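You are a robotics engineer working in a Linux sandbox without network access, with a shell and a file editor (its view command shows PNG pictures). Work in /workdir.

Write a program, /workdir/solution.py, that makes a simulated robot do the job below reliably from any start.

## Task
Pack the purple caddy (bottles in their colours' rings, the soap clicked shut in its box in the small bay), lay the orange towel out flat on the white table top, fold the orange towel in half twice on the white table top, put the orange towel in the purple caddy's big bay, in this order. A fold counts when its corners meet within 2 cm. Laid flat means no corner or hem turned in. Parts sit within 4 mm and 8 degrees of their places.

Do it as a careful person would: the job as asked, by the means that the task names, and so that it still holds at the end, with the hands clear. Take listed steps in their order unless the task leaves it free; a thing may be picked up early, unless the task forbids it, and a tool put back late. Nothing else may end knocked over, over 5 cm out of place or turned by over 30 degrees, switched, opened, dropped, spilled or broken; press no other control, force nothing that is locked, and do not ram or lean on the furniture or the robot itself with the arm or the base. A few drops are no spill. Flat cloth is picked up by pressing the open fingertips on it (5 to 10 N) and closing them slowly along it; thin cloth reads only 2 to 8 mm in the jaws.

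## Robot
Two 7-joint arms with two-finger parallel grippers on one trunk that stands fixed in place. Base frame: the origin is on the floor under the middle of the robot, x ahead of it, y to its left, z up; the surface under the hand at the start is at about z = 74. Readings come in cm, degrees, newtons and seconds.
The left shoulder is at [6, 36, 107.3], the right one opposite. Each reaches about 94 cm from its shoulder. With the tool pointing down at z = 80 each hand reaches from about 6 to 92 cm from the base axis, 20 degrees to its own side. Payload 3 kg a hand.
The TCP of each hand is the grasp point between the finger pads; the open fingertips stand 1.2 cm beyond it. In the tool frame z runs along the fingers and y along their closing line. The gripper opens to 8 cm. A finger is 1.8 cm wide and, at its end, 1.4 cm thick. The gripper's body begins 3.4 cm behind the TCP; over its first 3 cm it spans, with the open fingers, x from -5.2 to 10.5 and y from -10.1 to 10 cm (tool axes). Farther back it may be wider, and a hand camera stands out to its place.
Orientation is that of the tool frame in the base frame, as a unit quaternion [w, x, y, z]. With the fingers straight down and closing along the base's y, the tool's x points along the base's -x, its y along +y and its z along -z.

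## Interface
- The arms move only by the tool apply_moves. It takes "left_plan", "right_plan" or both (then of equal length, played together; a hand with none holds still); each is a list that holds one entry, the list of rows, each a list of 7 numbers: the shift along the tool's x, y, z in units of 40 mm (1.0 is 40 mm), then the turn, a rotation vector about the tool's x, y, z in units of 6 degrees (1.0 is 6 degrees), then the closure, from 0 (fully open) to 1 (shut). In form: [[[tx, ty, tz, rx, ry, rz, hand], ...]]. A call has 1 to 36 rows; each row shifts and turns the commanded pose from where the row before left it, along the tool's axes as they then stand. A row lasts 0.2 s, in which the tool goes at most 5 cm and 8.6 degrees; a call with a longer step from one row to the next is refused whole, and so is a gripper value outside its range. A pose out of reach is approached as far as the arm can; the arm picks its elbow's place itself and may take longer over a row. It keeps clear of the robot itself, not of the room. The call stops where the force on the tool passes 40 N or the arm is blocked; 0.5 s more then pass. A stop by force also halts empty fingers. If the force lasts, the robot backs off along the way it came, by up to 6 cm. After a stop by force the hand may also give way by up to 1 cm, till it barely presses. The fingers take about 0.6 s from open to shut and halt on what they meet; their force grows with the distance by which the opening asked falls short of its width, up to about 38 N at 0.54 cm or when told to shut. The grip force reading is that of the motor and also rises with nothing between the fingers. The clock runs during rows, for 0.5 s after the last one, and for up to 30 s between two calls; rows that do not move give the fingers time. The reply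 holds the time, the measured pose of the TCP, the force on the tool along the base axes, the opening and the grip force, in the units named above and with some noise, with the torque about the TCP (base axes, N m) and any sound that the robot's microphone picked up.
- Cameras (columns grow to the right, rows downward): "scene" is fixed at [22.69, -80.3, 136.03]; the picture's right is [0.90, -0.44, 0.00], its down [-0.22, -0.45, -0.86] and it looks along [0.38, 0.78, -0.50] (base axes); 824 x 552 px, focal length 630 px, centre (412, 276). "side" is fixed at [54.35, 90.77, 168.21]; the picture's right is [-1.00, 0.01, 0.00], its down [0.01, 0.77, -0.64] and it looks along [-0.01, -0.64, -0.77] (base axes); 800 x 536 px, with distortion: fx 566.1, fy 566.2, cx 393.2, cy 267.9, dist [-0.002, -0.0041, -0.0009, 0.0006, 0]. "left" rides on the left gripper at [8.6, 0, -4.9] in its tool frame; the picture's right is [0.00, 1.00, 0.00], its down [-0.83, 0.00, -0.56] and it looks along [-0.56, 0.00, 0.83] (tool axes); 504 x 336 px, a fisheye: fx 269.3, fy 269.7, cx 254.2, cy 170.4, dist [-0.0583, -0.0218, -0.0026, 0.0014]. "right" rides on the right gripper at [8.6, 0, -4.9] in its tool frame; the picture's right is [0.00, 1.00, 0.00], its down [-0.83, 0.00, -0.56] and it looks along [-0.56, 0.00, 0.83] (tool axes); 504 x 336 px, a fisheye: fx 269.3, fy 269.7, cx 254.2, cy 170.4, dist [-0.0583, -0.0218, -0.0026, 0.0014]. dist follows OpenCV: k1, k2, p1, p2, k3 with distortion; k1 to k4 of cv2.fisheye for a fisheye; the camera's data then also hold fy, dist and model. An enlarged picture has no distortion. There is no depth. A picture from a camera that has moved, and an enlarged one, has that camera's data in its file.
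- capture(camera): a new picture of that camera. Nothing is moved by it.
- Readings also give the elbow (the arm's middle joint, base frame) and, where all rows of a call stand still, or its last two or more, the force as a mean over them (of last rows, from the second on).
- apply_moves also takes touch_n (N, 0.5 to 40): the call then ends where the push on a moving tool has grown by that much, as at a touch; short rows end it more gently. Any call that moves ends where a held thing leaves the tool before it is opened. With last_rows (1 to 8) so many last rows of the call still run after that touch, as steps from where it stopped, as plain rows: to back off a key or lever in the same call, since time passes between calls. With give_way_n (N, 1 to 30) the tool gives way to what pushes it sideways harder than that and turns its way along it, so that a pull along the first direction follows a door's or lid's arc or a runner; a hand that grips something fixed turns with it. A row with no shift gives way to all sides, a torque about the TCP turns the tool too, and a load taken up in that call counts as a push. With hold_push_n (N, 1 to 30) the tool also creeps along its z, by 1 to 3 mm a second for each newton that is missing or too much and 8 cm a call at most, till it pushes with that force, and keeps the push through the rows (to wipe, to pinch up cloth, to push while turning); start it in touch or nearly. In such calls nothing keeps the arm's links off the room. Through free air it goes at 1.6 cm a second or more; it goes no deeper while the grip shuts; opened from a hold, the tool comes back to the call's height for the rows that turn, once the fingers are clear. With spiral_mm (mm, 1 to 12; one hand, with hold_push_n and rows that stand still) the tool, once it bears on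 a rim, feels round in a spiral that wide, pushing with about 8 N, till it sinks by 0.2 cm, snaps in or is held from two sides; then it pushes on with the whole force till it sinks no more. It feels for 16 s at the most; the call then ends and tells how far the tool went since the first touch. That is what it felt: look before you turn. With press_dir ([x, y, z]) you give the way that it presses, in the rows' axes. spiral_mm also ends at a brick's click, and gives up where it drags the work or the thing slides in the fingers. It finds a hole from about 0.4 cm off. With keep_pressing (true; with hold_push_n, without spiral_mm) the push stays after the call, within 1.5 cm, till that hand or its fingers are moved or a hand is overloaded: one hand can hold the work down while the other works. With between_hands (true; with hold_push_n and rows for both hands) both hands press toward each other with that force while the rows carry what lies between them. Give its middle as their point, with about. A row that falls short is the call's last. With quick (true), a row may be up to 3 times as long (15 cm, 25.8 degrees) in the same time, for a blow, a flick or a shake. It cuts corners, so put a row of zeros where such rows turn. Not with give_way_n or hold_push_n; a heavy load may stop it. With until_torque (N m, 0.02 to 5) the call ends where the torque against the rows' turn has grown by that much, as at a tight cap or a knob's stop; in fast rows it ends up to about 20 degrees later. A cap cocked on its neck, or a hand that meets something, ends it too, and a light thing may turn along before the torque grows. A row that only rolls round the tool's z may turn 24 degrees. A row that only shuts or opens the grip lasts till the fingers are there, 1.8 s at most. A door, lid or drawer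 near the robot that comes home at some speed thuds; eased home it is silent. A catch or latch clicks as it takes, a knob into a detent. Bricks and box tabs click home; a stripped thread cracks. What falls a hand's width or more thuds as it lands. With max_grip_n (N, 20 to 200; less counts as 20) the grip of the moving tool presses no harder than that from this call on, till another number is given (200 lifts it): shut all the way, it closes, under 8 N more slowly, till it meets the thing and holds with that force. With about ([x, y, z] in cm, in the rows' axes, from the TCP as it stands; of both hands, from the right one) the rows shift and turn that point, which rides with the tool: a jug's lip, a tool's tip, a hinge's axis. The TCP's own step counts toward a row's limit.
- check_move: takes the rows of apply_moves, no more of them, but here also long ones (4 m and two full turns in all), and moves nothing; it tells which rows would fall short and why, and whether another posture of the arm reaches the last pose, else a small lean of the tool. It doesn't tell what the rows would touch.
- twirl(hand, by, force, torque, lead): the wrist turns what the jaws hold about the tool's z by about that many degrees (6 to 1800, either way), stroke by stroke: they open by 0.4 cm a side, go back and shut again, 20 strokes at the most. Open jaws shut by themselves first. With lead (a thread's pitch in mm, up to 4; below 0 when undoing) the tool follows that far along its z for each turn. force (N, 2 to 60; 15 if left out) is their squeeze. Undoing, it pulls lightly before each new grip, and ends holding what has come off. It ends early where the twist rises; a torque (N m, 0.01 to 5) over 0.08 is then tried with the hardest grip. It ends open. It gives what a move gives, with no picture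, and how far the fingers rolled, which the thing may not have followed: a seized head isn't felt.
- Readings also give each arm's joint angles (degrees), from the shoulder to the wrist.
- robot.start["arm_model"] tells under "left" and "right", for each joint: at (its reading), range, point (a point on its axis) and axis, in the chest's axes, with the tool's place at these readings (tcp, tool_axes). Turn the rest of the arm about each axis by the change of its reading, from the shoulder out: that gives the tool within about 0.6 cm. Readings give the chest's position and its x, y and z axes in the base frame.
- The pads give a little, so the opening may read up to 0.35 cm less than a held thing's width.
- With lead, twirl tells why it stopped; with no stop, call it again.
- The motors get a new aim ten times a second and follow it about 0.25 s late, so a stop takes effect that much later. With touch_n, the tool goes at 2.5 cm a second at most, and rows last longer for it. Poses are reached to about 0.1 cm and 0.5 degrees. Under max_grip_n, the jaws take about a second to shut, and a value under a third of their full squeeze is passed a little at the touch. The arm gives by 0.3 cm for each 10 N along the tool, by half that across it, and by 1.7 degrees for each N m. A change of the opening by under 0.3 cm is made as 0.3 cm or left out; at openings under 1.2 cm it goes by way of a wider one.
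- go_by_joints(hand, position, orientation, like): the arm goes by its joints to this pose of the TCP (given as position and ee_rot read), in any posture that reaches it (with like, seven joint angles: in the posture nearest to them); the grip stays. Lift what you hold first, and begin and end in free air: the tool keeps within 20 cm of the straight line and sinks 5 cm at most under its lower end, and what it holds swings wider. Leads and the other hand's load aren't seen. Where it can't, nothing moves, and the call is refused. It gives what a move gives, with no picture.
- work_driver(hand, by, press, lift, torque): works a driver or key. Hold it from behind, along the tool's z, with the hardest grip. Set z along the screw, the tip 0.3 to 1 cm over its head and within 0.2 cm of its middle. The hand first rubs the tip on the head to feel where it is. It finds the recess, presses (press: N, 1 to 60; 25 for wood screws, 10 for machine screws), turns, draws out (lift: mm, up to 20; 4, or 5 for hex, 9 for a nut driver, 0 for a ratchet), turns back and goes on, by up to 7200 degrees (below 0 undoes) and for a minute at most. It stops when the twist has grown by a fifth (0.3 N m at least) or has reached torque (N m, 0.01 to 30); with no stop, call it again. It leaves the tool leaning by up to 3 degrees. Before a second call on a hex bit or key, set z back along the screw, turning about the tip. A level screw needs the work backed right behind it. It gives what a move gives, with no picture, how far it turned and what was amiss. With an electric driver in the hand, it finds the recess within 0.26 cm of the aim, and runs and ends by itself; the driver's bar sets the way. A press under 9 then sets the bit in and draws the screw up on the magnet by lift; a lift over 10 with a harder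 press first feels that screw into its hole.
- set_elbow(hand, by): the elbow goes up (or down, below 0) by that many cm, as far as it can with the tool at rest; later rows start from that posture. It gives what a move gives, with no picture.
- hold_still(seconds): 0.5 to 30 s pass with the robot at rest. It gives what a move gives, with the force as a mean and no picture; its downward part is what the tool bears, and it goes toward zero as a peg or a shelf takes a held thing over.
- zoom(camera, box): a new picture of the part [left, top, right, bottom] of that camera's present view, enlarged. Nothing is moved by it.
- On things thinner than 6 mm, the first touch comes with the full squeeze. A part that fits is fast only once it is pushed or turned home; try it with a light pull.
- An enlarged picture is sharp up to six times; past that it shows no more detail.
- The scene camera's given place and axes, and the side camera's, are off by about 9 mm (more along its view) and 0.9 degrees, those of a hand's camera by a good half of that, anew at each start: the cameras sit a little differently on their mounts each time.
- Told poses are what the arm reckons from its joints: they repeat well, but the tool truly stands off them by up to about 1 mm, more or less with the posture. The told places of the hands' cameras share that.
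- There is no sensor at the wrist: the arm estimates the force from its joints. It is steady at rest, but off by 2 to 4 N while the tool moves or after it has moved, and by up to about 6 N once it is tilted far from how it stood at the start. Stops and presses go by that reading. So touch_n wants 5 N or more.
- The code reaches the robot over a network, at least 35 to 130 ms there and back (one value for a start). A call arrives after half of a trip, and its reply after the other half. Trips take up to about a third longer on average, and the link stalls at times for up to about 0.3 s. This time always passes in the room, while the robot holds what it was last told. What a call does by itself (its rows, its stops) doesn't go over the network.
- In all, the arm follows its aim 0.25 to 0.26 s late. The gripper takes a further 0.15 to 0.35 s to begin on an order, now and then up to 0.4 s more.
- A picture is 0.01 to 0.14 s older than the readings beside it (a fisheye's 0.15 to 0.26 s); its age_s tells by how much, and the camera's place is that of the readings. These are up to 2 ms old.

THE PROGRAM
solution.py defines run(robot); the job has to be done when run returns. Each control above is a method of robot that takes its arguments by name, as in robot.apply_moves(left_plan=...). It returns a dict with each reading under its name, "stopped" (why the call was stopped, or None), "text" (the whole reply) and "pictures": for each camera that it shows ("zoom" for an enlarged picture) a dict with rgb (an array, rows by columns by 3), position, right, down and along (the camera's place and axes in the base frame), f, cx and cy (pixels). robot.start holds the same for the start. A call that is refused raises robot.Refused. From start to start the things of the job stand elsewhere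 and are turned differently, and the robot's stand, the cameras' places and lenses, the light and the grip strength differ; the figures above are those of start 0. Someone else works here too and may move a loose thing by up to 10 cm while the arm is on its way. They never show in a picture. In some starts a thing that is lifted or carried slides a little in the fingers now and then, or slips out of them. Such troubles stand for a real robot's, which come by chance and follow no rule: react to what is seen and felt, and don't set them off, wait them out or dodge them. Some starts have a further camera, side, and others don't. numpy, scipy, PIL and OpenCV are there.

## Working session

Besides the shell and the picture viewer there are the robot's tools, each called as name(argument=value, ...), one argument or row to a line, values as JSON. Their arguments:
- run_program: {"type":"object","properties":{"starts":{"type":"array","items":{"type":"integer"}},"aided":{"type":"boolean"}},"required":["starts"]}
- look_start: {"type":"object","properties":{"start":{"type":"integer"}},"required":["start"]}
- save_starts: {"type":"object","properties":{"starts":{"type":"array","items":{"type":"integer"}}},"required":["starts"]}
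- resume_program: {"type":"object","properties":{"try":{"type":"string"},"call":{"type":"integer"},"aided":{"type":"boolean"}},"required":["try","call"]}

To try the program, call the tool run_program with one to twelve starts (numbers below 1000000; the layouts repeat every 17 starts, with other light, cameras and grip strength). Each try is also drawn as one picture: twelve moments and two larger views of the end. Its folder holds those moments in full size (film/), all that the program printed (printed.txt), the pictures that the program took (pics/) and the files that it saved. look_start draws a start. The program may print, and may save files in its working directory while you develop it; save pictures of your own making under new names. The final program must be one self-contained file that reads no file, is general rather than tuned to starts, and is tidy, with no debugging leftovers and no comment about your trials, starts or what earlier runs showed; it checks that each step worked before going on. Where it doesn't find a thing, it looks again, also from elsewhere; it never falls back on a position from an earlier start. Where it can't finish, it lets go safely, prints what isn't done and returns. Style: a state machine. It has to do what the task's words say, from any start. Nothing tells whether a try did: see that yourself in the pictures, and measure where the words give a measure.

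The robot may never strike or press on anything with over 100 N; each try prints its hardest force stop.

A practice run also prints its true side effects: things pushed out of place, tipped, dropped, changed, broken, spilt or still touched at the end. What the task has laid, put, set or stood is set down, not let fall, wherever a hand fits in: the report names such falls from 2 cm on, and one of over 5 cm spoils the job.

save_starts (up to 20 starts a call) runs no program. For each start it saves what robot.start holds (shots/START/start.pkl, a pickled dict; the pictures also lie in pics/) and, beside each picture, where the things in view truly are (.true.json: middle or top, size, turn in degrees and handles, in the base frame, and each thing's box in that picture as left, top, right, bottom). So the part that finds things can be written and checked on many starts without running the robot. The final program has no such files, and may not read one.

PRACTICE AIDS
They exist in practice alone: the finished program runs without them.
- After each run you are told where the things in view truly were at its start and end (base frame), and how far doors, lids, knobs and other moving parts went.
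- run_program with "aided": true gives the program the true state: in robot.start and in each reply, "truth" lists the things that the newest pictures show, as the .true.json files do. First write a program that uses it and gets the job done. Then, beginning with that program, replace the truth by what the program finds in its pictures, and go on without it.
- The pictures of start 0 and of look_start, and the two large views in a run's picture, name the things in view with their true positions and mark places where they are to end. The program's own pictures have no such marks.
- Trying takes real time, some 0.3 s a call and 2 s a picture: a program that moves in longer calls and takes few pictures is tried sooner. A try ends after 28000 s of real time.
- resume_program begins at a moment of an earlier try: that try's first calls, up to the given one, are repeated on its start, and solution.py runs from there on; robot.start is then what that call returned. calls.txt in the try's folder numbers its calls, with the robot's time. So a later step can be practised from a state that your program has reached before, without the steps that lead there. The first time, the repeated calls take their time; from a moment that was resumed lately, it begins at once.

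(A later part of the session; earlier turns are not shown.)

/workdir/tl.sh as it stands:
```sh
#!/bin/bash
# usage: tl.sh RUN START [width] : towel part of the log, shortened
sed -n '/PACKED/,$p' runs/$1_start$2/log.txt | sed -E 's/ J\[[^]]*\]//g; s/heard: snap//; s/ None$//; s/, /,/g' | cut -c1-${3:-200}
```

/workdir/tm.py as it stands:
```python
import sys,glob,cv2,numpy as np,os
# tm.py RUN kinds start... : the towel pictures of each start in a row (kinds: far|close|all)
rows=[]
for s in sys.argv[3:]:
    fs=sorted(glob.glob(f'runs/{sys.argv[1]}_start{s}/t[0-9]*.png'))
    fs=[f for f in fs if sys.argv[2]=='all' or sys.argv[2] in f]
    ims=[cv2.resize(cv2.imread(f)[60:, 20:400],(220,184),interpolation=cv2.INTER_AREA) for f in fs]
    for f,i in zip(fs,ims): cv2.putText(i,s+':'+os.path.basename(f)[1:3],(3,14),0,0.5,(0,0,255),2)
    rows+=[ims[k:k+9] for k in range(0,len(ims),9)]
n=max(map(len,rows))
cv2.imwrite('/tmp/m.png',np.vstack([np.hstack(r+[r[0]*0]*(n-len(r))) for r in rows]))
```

```bash
cd /workdir; python3 tm.py 041 all 6 10 8; for s in 6 10; do echo "== $s"; ./tl.sh 041 $s 330 | grep -vE "pressed|set down"; done
```

```text
== 6
[ 284] PACKED
[ 284] STATE JUDGE_TOWEL 314.9
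[ 291]   cloth 1 share 0.25 whole True sides [11.64,23.46,13.95,24.05] gaps [1.36,0.76,1.18,2.15] corners [[60.29,-13.29],[71.86,-12.04],[68.09,11.12],[54.18,9.97]] TRUE [0.24,81.6,[[56.3,12.2,75.8],[63.2,1.4,74.3],[71.8,-10.8,74.4],[57.4,8.7,78.6]]]
[ 293]   cloth 2 share 0.24 whole True sides [11.37,22.81,12.89,23.83] gaps [1.48,0.21,1.81,1.0] corners [[59.75,-11.21],[71.09,-10.34],[68.39,12.31],[55.5,12.24]] TRUE [0.24,81.6,[[56.3,12.2,75.8],[63.2,1.4,74.3],[71.8,-10.8,74.4],[57.4,8.7,78.6]]]
[ 293] STATE SPREAD 328.9
[ 293]    tips [[[71.68,-10.54],0.25],[[56.48,12.06],0.27],[[69.28,10.06],0.29],[[52.28,3.86],0.29],[[61.28,-10.74],0.35]] hem
[ 312] pinched 353.1 r [68.3,-8.48,75.58] F[-0.8,0.1,1.3] w0.53 
[ 312] STATE SPREAD 353.1
[ 354]    trailing 44.0 [[[49.28,15.46],0.28],[[55.48,16.86],0.39],[[58.88,-6.94],0.29]] [40.5,38.0,16.72]
[ 387] pinched 398.5 l [52.66,13.5,75.78] F[-1.1,2.7,0.3] w0.53 
[ 387] STATE SPREAD 398.5
[ 402] stretched 47.0 405.7 l [45.09,40.02,109.87] F[0.2,-0.3,0.0] w0.49 r [44.92,-7.09,110.01] F[0.5,2.5,-0.6] w0.45 
[ 415] laid 411.6 l [71.42,38.32,76.87] F[-1.4,0.5,0.8] w0.49 r [71.29,-5.62,77.07] F[0.4,-0.9,-1.8] w0.45 
[ 451]   cloth 6 share 0.45 whole True sides [3.69,45.03,20.92,43.92] gaps [1.08,0.13,0.35,1.94] corners [[67.95,-8.3],[71.16,-6.48],[73.23,38.51],[53.04,33.01]] TRUE [0.45,77.8,[[72.5,42.1,77.4],[51.9,29.8,74.3],[71.1,-10.2,75.2],[67.2,10.1,74.2]]]
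[ 451]    trailing []
[ 451] STATE SPREAD 426.6
[ 503]    trailing 44.0 [[[54.28,-0.94],0.34],[[49.08,9.46],0.4],[[49.28,27.86],0.32]] [40.94,35.55,20.52]
[ 536] pinched 474.4 r [57.21,3.03,75.76] F[-0.2,0.0,1.1] w0.53 
[ 536] STATE SPREAD 474.4
[ 556] stretched 47.0 483.0 l [44.84,40.16,109.58] F[-0.7,-0.4,-0.3] w0.49 r [44.96,-7.16,109.99] F[0.5,2.0,-1.7] w0.53 
[ 572] laid 488.8 l [71.41,38.3,76.8] F[-1.9,0.0,0.4] w0.49 r [71.35,-5.72,77.07] F[-1.2,-0.3,-0.1] w0.53 
[ 604]   cloth 9 share 0.57 whole True sides [19.64,43.74,18.61,33.9] gaps [1.35,0.68,0.42,2.48] corners [[53.58,-1.33],[72.82,-5.33],[71.35,38.39],[53.67,32.56]] TRUE [0.56,78.1,[[69.7,42.3,77.2],[55.6,28.5,74.3],[71.8,-10.0,78.1],[54.8,3.5,74.3]]]
[ 604]    trailing [[[54.88,-0.74],0.35,17.27],[[53.88,29.46],0.37,39.26]]
[ 604] STATE SPREAD 503.6
[ 655]    trailing 44.0 [[[49.88,19.46],0.29],[[54.88,19.06],0.39],[[78.08,-6.54],0.4]] [43.39,40.13,5.8]
[ 685] pinched 545.1 l [52.53,16.33,75.74] F[-0.5,1.2,0.9] w0.56 
[ 685] STATE SPREAD 545.1
[ 703] stretched 47.0 552.5 l [44.96,39.82,110.08] F[-0.6,-0.1,-1.2] w0.53 r [44.95,-7.13,110.07] F[0.1,1.4,-0.5] w0.53 
[ 718] laid 558.3 l [71.43,38.34,77.14] F[-1.6,0.8,0.6] w0.53 r [71.37,-5.66,77.09] F[-1.1,-1.7,0.5] w0.53 
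[ 747]   cloth 12 share 0.55 whole True sides [19.73,44.81,19.76,33.11] gaps [3.14,0.49,0.39,2.21] corners [[53.25,-0.15],[71.79,-6.92],[72.5,37.89],[53.36,32.96]] TRUE [0.54,78.1,[[71.4,42.5,78.1],[52.5,29.6,74.3],[72.2,-10.0,74.9],[54.0,3.3,74.3]]]
[ 748]    trailing [[[53.28,3.46],0.35,39.32]]
[ 784] pinched 588.9 r [56.8,5.66,75.83] F[1.3,1.5,-0.4] w0.49 
[ 784] STATE SPREAD 588.9
[ 802] stretched 35.9 597.1 l [76.9,34.23,109.99] F[-0.2,-1.2,-1.0] w0.53 r [76.87,-1.62,110.04] F[0.4,2.6,-2.5] w0.49  stopped in row 8 (right hand): the force on the tool changed by as much as was asked; the 
[ 814] laid 602.9 l [50.45,33.91,77.13] F[0.8,-0.1,0.0] w0.53 r [50.32,-1.49,77.2] F[2.0,0.8,-0.5] w0.49 
[ 830] STATE JUDGE_TOWEL 612.3
[ 835]   cloth 14 share 0.94 whole True sides [26.07,45.49,24.72,43.45] gaps [0.22,0.14,0.94,0.66] corners [[45.28,-6.42],[71.22,-8.96],[71.82,36.52],[47.11,37.0]] TRUE [0.9,76.9,[[48.8,38.1,74.4],[70.8,37.0,74.5],[71.2,-8.0,74.6],[45.9,-6.5,74.3]]]
[ 837]   cloth 15 share 0.93 whole True sides [26.03,44.79,24.8,43.22] gaps [0.25,0.57,0.86,0.42] corners [[45.84,-5.9],[71.8,-7.77],[71.93,37.01],[47.14,37.3]] TRUE [0.9,76.9,[[48.8,38.1,74.4],[70.8,37.0,74.5],[71.2,-8.0,74.6],[45.9,-6.5,74.3]]]
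[ 837] STATE SMOOTH 619.9
[ 859] drawn 640.0 l [74.57,36.63,75.7] F[-2.1,0.1,1.1] w0.0 r [74.39,-3.99,75.74] F[-1.4,-1.1,2.9] w0.0 
[ 881] drawn 659.9 l [49.81,36.67,75.77] F[-0.4,0.1,-0.9] w0.0 r [49.85,-4.03,75.72] F[2.4,-1.5,4.4] w0.0 
[ 884] STATE JUDGE_TOWEL 662.5
[ 888]   cloth 20 share 1.04 whole True sides [27.58,46.79,27.81,46.39] gaps [0.16,0.41,0.3,0.29] corners [[47.35,-7.2],[74.92,-7.87],[75.42,38.92],[47.62,39.18]] TRUE [1.0,74.5,[[47.7,39.1,74.4],[75.4,38.8,74.5],[74.9,-6.8,74.3],[47.2,-6.6,74.3]]]
[ 890]   cloth 21 share 1.04 whole True sides [27.8,46.0,27.8,45.8] gaps [0.14,0.51,0.14,0.14] corners [[47.58,-6.44],[75.38,-6.64],[75.58,39.36],[47.78,39.36]] TRUE [1.0,74.5,[[47.7,39.1,74.4],[75.4,38.8,74.5],[74.9,-6.8,74.3],[47.2,-6.6,74.3]]]
[ 890] STATE FOLD 670.2
[ 895]    corner left [75.42,38.92] [75.66,38.88]
[ 895]    TRUE  [[47.7,39.1,74.4],[75.4,38.8,74.5],[74.9,-6.8,74.3],[47.2,-6.6,74.3]] 1.0 74.5
[ 897]    corner right [74.92,-7.87] [75.15,-6.73]
[ 897]    TRUE  [[47.7,39.1,74.4],[75.4,38.8,74.5],[74.9,-6.8,74.3],[47.2,-6.6,74.3]] 1.0 74.5
[ 918] pinched 693.1 l [73.15,35.97,75.65] F[-1.7,0.3,3.1] w1.4 r [72.7,-3.7,75.74] F[0.7,0.1,1.5] w1.33 
[ 926]    corner left [50.32,39.14] [49.89,39.06]
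[ 926]    TRUE  [[50.4,39.3,74.6],[65.5,38.0,81.1],[64.6,-7.3,80.7],[49.8,-6.5,74.3]] 0.63 82.7
[ 929]    corner right [50.05,-7.25] [49.61,-5.97]
[ 929]    TRUE  [[50.4,39.3,74.6],[65.5,38.0,81.1],[64.6,-7.3,80.7],[49.8,-6.5,74.3]] 0.63 82.7
[ 944] turned over 705.2 l [55.6,34.93,76.8] F[-0.8,0.7,0.5] w1.4 r [55.34,-4.11,76.75] F[1.4,-1.3,0.9] w1.33 
[ 961] STATE JUDGE_TOWEL 716.2
[ 966]   cloth 26 share 0.51 whole True sides [13.24,46.59,13.61,45.2] gaps [0.14,0.32,0.11,0.43] corners [[49.96,-7.02],[63.15,-8.05],[63.61,38.53],[50.0,38.18]] TRUE [0.52,75.9,[[50.4,39.3,74.4],[49.8,37.7,75.1],[50.0,-6.5,75.6],[49.8,-6.5,74.3]]]
[ 968]   cloth 27 share 0.51 whole True sides [13.2,45.8,13.61,45.4] gaps [0.51,0.32,0.14,0.32] corners [[50.18,-6.84],[63.38,-6.64],[63.78,39.16],[50.18,38.56]] TRUE [0.52,75.9,[[50.4,39.3,74.4],[49.8,37.7,75.1],[50.0,-6.5,75.6],[49.8,-6.5,74.3]]]
[ 968] STATE FOLD 724.0
[ 976]    corner left [50.0,38.18] [50.29,38.26]
[ 976]    TRUE  [[50.4,39.3,74.4],[49.8,37.7,75.1],[50.0,-6.5,75.6],[49.8,-6.5,74.3]] 0.52 75.9
[ 998] pinched 747.0 l [57.08,35.46,75.92] F[-1.5,1.0,2.2] w0.98 
[1010]    corner left [50.02,-4.32] [49.65,-4.92]
[1010]    TRUE  [[51.3,21.9,85.2],[50.6,21.3,87.1],[49.9,-4.3,75.6],[49.6,-4.2,74.3]] 0.31 89.7
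[1023] turned over 756.5 l [56.6,1.67,77.82] F[-1.1,0.8,0.5] w0.94 
[1034] STATE JUDGE_TOWEL 762.6
[1040]   cloth 30 share 0.26 whole True sides [13.62,23.19,13.81,23.55] gaps [0.46,0.39,0.83,0.4] corners [[49.67,-5.35],[63.29,-5.54],[63.27,17.64],[49.47,18.2]] TRUE [0.28,77.4,[[50.0,-4.6,76.0],[49.9,-5.6,75.4],[49.8,-4.3,74.8],[49.7,-4.2,74.3]]]
[1042]   cloth 31 share 0.24 whole True sides [13.73,20.64,13.81,20.31] gaps [0.02,0.4,0.53,0.33] corners [[50.09,-2.56],[63.82,-2.65],[63.16,17.97],[49.36,17.74]] TRUE [0.28,77.4,[[50.0,-4.6,76.0],[49.9,-5.6,75.4],[49.8,-4.3,74.8],[49.7,-4.2,74.3]]]
[1042] STATE STOW 771.8
[1077] pinched 795.2 r [56.59,7.71,77.19] F[-0.1,-0.2,1.6] w1.82 
[1104] over the bay 802.2 r [69.89,-24.3,91.92] F[0.6,0.5,-2.1] w1.57 
[1124] in the bay 807.9 r [72.25,-29.37,78.57] F[0.1,-0.9,2.1] w1.57  stopped in row 9 (right hand): the force on the tool changed by as much as was asked; the 
[1153] STATE CHECK_BAY 817.7
[1160]   cloth 33 share 0.19 whole True sides [20.24,11.69,19.48,12.88] gaps [0.11,3.3,0.27,0.33] corners [[63.0,-34.88],[82.95,-31.49],[81.67,-19.87],[62.31,-22.01]] TRUE [0.22,79.8,[[60.4,-22.3,76.6],[59.0,-23.1,75.8],[60.8,-22.5,75.5],[62.2,-23.8,74.7]]]
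== 10
[ 279] PACKED
[ 279] STATE JUDGE_TOWEL 312.6
[ 286]   cloth 1 share 0.22 whole True sides [10.61,22.06,14.31,22.54] gaps [1.43,0.11,0.4,2.72] corners [[49.72,-33.82],[60.19,-32.08],[55.18,-10.6],[41.07,-13.0]] TRUE [0.22,81.1,[[43.9,-11.3,74.8],[51.8,-19.5,74.3],[60.9,-31.7,74.3],[45.8,-13.0,78.8]]]
[ 288]   cloth 2 share 0.22 whole True sides [10.72,21.21,15.78,21.34] gaps [0.96,0.61,0.87,3.91] corners [[49.02,-32.35],[59.49,-30.03],[54.88,-9.32],[39.58,-13.21]] TRUE [0.22,81.1,[[43.9,-11.3,74.8],[51.8,-19.5,74.3],[60.9,-31.7,74.3],[45.8,-13.0,78.8]]]
[ 288] STATE SPREAD 325.8
[ 288]    tips [[[60.72,-31.19],0.2],[[55.12,-10.19],0.3],[[40.32,-17.79],0.31],[[44.32,-11.39],0.31],[[49.12,-31.39],0.32],[[58.52,-23.59],0.4]] hem
[ 313] pinched 353.3 r [57.24,-29.36,75.76] F[-0.4,0.9,1.2] w0.35 
[ 313] STATE SPREAD 353.3
[ 360]    trailing 44.0 [[[47.12,-8.59],0.27],[[59.32,-10.79],0.38],[[46.92,-21.79],0.4],[[69.72,-27.39],0.38]] [34.81,25.88,24.23,6.34]
[ 390] pinched 393.3 l [49.62,-11.88,75.75] F[-0.2,-0.2,1.0] w0.47 
[ 390] STATE SPREAD 393.3
[ 407] stretched 47.0 401.6 l [38.7,19.8,109.92] F[-0.1,-1.6,-0.6] w0.47 r [38.63,-27.15,110.18] F[1.2,2.4,-2.9] w0.31 
[ 423] laid 407.4 l [65.12,18.27,77.03] F[-0.6,-0.2,0.0] w0.47 r [65.05,-25.6,77.22] F[-1.2,0.5,-0.7] w0.31 
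[ 449]   cloth 6 share 0.64 whole True sides [7.71,47.74,20.44,45.1] gaps [0.43,1.61,0.71,1.09] corners [[63.3,-29.64],[70.89,-28.3],[65.2,19.09],[46.03,12.02]] TRUE [0.61,78.1,[[65.4,21.9,78.1],[49.6,8.7,74.3],[63.8,-30.2,74.4],[60.5,-9.5,74.3]]]
[ 449]    trailing [[[46.92,11.41],0.33,19.5]]
[ 449] STATE SPREAD 420.1
[ 496]    trailing 44.0 [[[43.92,-20.79],0.29],[[40.32,-10.99],0.38]] [43.19,37.36]
[ 525] pinched 458.6 r [45.55,-17.09,75.59] F[1.4,0.2,3.8] w0.47 
[ 525] STATE SPREAD 458.6
[ 540] stretched 47.0 465.7 l [38.65,19.63,109.97] F[-0.1,-0.4,0.0] w0.47 r [38.63,-27.2,109.98] F[0.7,1.8,0.2] w0.47 
[ 553] laid 471.5 l [65.1,18.25,77.01] F[-0.6,-0.8,-0.4] w0.47 r [65.09,-25.71,77.03] F[0.1,0.2,0.2] w0.47 
[ 581]   cloth 9 share 0.57 whole True sides [19.79,43.91,21.92,32.23] gaps [2.15,0.44,0.17,2.82] corners [[46.48,-19.97],[65.69,-24.73],[65.75,19.18],[44.97,12.22]] TRUE [0.58,77.7,[[65.5,22.5,74.5],[44.0,8.1,74.3],[66.4,-29.4,77.5],[45.7,-16.9,75.3]]]
[ 581]    trailing [[[44.32,8.21],0.3,39.78],[[45.92,-16.99],0.31,21.1]]
[ 618] pinched 500.6 l [48.16,6.82,75.83] F[1.4,-1.1,0.6] w0.35 
[ 618] STATE SPREAD 500.6
[ 631] stretched 36.0 506.1 l [70.52,14.24,109.95] F[-1.0,-3.8,0.0] w0.31 r [70.67,-21.73,109.88] F[1.1,4.8,-1.4] w0.47  stopped in row 6 (left hand): the force on the tool changed by as much as was asked; the c
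[ 644] laid 511.9 l [44.25,14.03,77.12] F[-0.4,-1.3,0.4] w0.31 r [44.25,-21.28,77.1] F[0.8,2.6,-0.2] w0.47 
[ 659] STATE JUDGE_TOWEL 520.8
[ 664]   cloth 11 share 0.91 whole True sides [25.39,44.34,25.7,42.38] gaps [1.84,1.74,0.54,0.19] corners [[40.82,-24.09],[66.17,-25.56],[69.25,18.68],[43.56,18.2]] TRUE [0.9,76.6,[[68.5,19.0,74.3],[43.1,18.0,74.3],[43.7,-25.9,74.3],[63.7,-23.7,74.3]]]
[ 666]   cloth 12 share 0.92 whole True sides [25.63,44.01,25.69,43.11] gaps [1.88,1.7,0.54,0.19] corners [[40.43,-24.42],[66.05,-25.14],[68.86,18.78],[43.16,18.6]] TRUE [0.9,76.6,[[68.5,19.0,74.3],[43.1,18.0,74.3],[43.7,-25.9,74.3],[63.7,-23.7,74.3]]]
[ 666] STATE SMOOTH 528.1
[ 689] drawn 547.9 l [69.29,16.6,75.73] F[-0.7,0.2,1.4] w0.0 r [69.34,-23.83,75.62] F[-1.5,2.8,2.9] w0.0 
[ 698] SETBACK the towel is not where it was 558.0 l [47.52,15.68,89.05] F[0.0,0.1,-0.8] w7.96 r [44.75,-21.53,88.86] F[1.0,1.0,-0.5] w7.96 
[ 698] STATE REGAIN_TOWEL 558.0
[ 702] STATE JUDGE_TOWEL 562.9
[ 707]   cloth 17 share 1.02 whole True sides [27.38,45.95,27.61,45.01] gaps [0.67,0.44,0.38,0.22] corners [[45.55,-27.15],[72.93,-26.98],[71.89,18.95],[44.3,17.84]] TRUE [1.0,75.0,[[71.8,18.8,74.3],[44.1,17.8,74.3],[46.0,-27.5,74.4],[73.0,-26.8,74.3]]]
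[ 708]   cloth 18 share 1.04 whole True sides [27.6,46.22,27.65,45.49] gaps [0.59,0.43,0.29,0.12] corners [[45.35,-27.35],[72.95,-26.96],[71.5,19.24],[43.87,18.12]] TRUE [1.0,75.0,[[71.8,18.8,74.3],[44.1,17.8,74.3],[46.0,-27.5,74.4],[73.0,-26.8,74.3]]]
[ 708] STATE FOLD 569.8
[ 713]    corner left [71.5,19.24] [71.91,18.88]
[ 713]    TRUE  [[71.8,18.8,74.3],[44.1,17.8,74.3],[46.0,-27.5,74.4],[73.0,-26.8,74.3]] 1.0 75.0
[ 714]    corner right [72.95,-26.96] [72.97,-27.0]
[ 714]    TRUE  [[71.8,18.8,74.3],[44.1,17.8,74.3],[46.0,-27.5,74.4],[73.0,-26.8,74.3]] 1.0 75.0
[ 739] pinched 591.2 l [69.5,15.7,75.68] F[-1.0,0.3,3.4] w0.51 r [70.42,-23.84,75.62] F[1.0,1.1,1.1] w1.13 
[ 749]    corner left [46.57,18.19] [46.91,17.84]
[ 749]    TRUE  [[61.5,17.4,80.3],[47.0,18.0,74.3],[48.4,-27.6,74.4],[63.1,-27.1,80.8]] 0.61 82.9
[ 752]    corner right [48.05,-27.28] [47.54,-27.47]
[ 752]    TRUE  [[61.5,17.4,80.3],[47.0,18.0,74.3],[48.4,-27.6,74.4],[63.1,-27.1,80.8]] 0.61 82.9
[ 766] turned over 601.4 l [52.77,14.01,76.79] F[-0.9,-0.2,1.1] w0.51 r [53.26,-25.31,76.82] F[-0.9,0.4,0.5] w1.13 
[ 789] STATE JUDGE_TOWEL 612.3
[ 798]   cloth 23 share 0.5 whole True sides [13.38,45.96,13.8,45.43] gaps [0.43,0.41,0.39,0.59] corners [[48.1,-28.19],[61.48,-27.99],[60.48,17.96],[46.69,17.21]] TRUE [0.52,76.2,[[46.4,16.6,75.3],[47.3,18.0,74.3],[48.3,-27.6,74.4],[48.4,-28.0,76.1]]]
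[ 800]   cloth 24 share 0.51 whole True sides [13.46,46.29,13.87,45.66] gaps [0.57,0.41,0.17,0.26] corners [[47.9,-28.17],[61.34,-27.54],[60.07,18.73],[46.25,17.46]] TRUE [0.52,76.2,[[46.4,16.6,75.3],[47.3,18.0,74.3],[48.3,-27.6,74.4],[48.4,-28.0,76.1]]]
[ 800] STATE FOLD 621.5
[ 809]    corner left [46.25,17.46] [46.41,16.9]
[ 809]    TRUE  [[46.4,16.6,75.3],[47.3,18.0,74.3],[48.3,-27.6,74.4],[48.4,-28.0,76.1]] 0.52 76.2
[ 825] pinched 639.6 l [53.43,14.73,76.01] F[0.4,-0.3,2.4] w0.86 
[ 842]    corner left [47.71,-25.48] [48.27,-26.17]
[ 842]    TRUE  [[47.4,0.7,87.5],[48.4,0.5,84.9],[48.1,-25.1,74.3],[48.2,-25.5,76.1]] 0.31 89.9
[ 851] turned over 648.1 l [54.6,-18.96,77.83] F[1.9,-0.8,3.3] w0.86 
[ 862] STATE JUDGE_TOWEL 654.5
[ 867]   cloth 27 share 0.26 whole True sides [13.79,22.44,14.07,23.09] gaps [0.43,0.22,0.71,0.22] corners [[47.93,-26.58],[61.71,-26.06],[60.77,-3.64],[46.71,-3.52]] TRUE [0.26,78.1,[[48.1,-26.6,75.2],[48.6,-25.8,75.9],[48.0,-24.8,74.3],[47.7,-25.2,74.9]]]
[ 868]   cloth 28 share 0.26 whole True sides [13.82,22.07,14.2,22.94] gaps [0.04,0.05,0.76,0.34] corners [[47.69,-26.02],[61.5,-25.24],[60.59,-3.19],[46.39,-3.12]] TRUE [0.26,78.1,[[48.1,-26.6,75.2],[48.6,-25.8,75.9],[48.0,-24.8,74.3],[47.7,-25.2,74.9]]]
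[ 868] STATE STOW 663.4
[ 899] pinched 686.3 r [54.08,-14.36,76.89] F[-0.4,-0.3,2.3] w1.68 
[ 918] over the bay 692.7 r [49.69,-44.54,91.84] F[0.8,0.8,-2.0] w1.48 
[ 934] in the bay 698.6 r [52.13,-49.83,78.12] F[1.2,-1.0,3.0] w1.48  stopped in row 9 (right hand): the force on the tool changed by as much as was asked; the 
[ 945] STATE CHECK_BAY 703.5
[ 949]   cloth 30 share 0.22 whole True sides [21.15,13.5,21.3,13.38] gaps [0.3,1.32,0.24,1.0] corners [[41.02,-55.21],[62.16,-54.64],[61.95,-41.14],[40.67,-41.83]] TRUE [0.23,78.6,[[40.1,-43.2,75.5],[41.2,-42.4,76.4],[41.8,-41.6,74.8],[41.5,-42.7,75.4]]]
```

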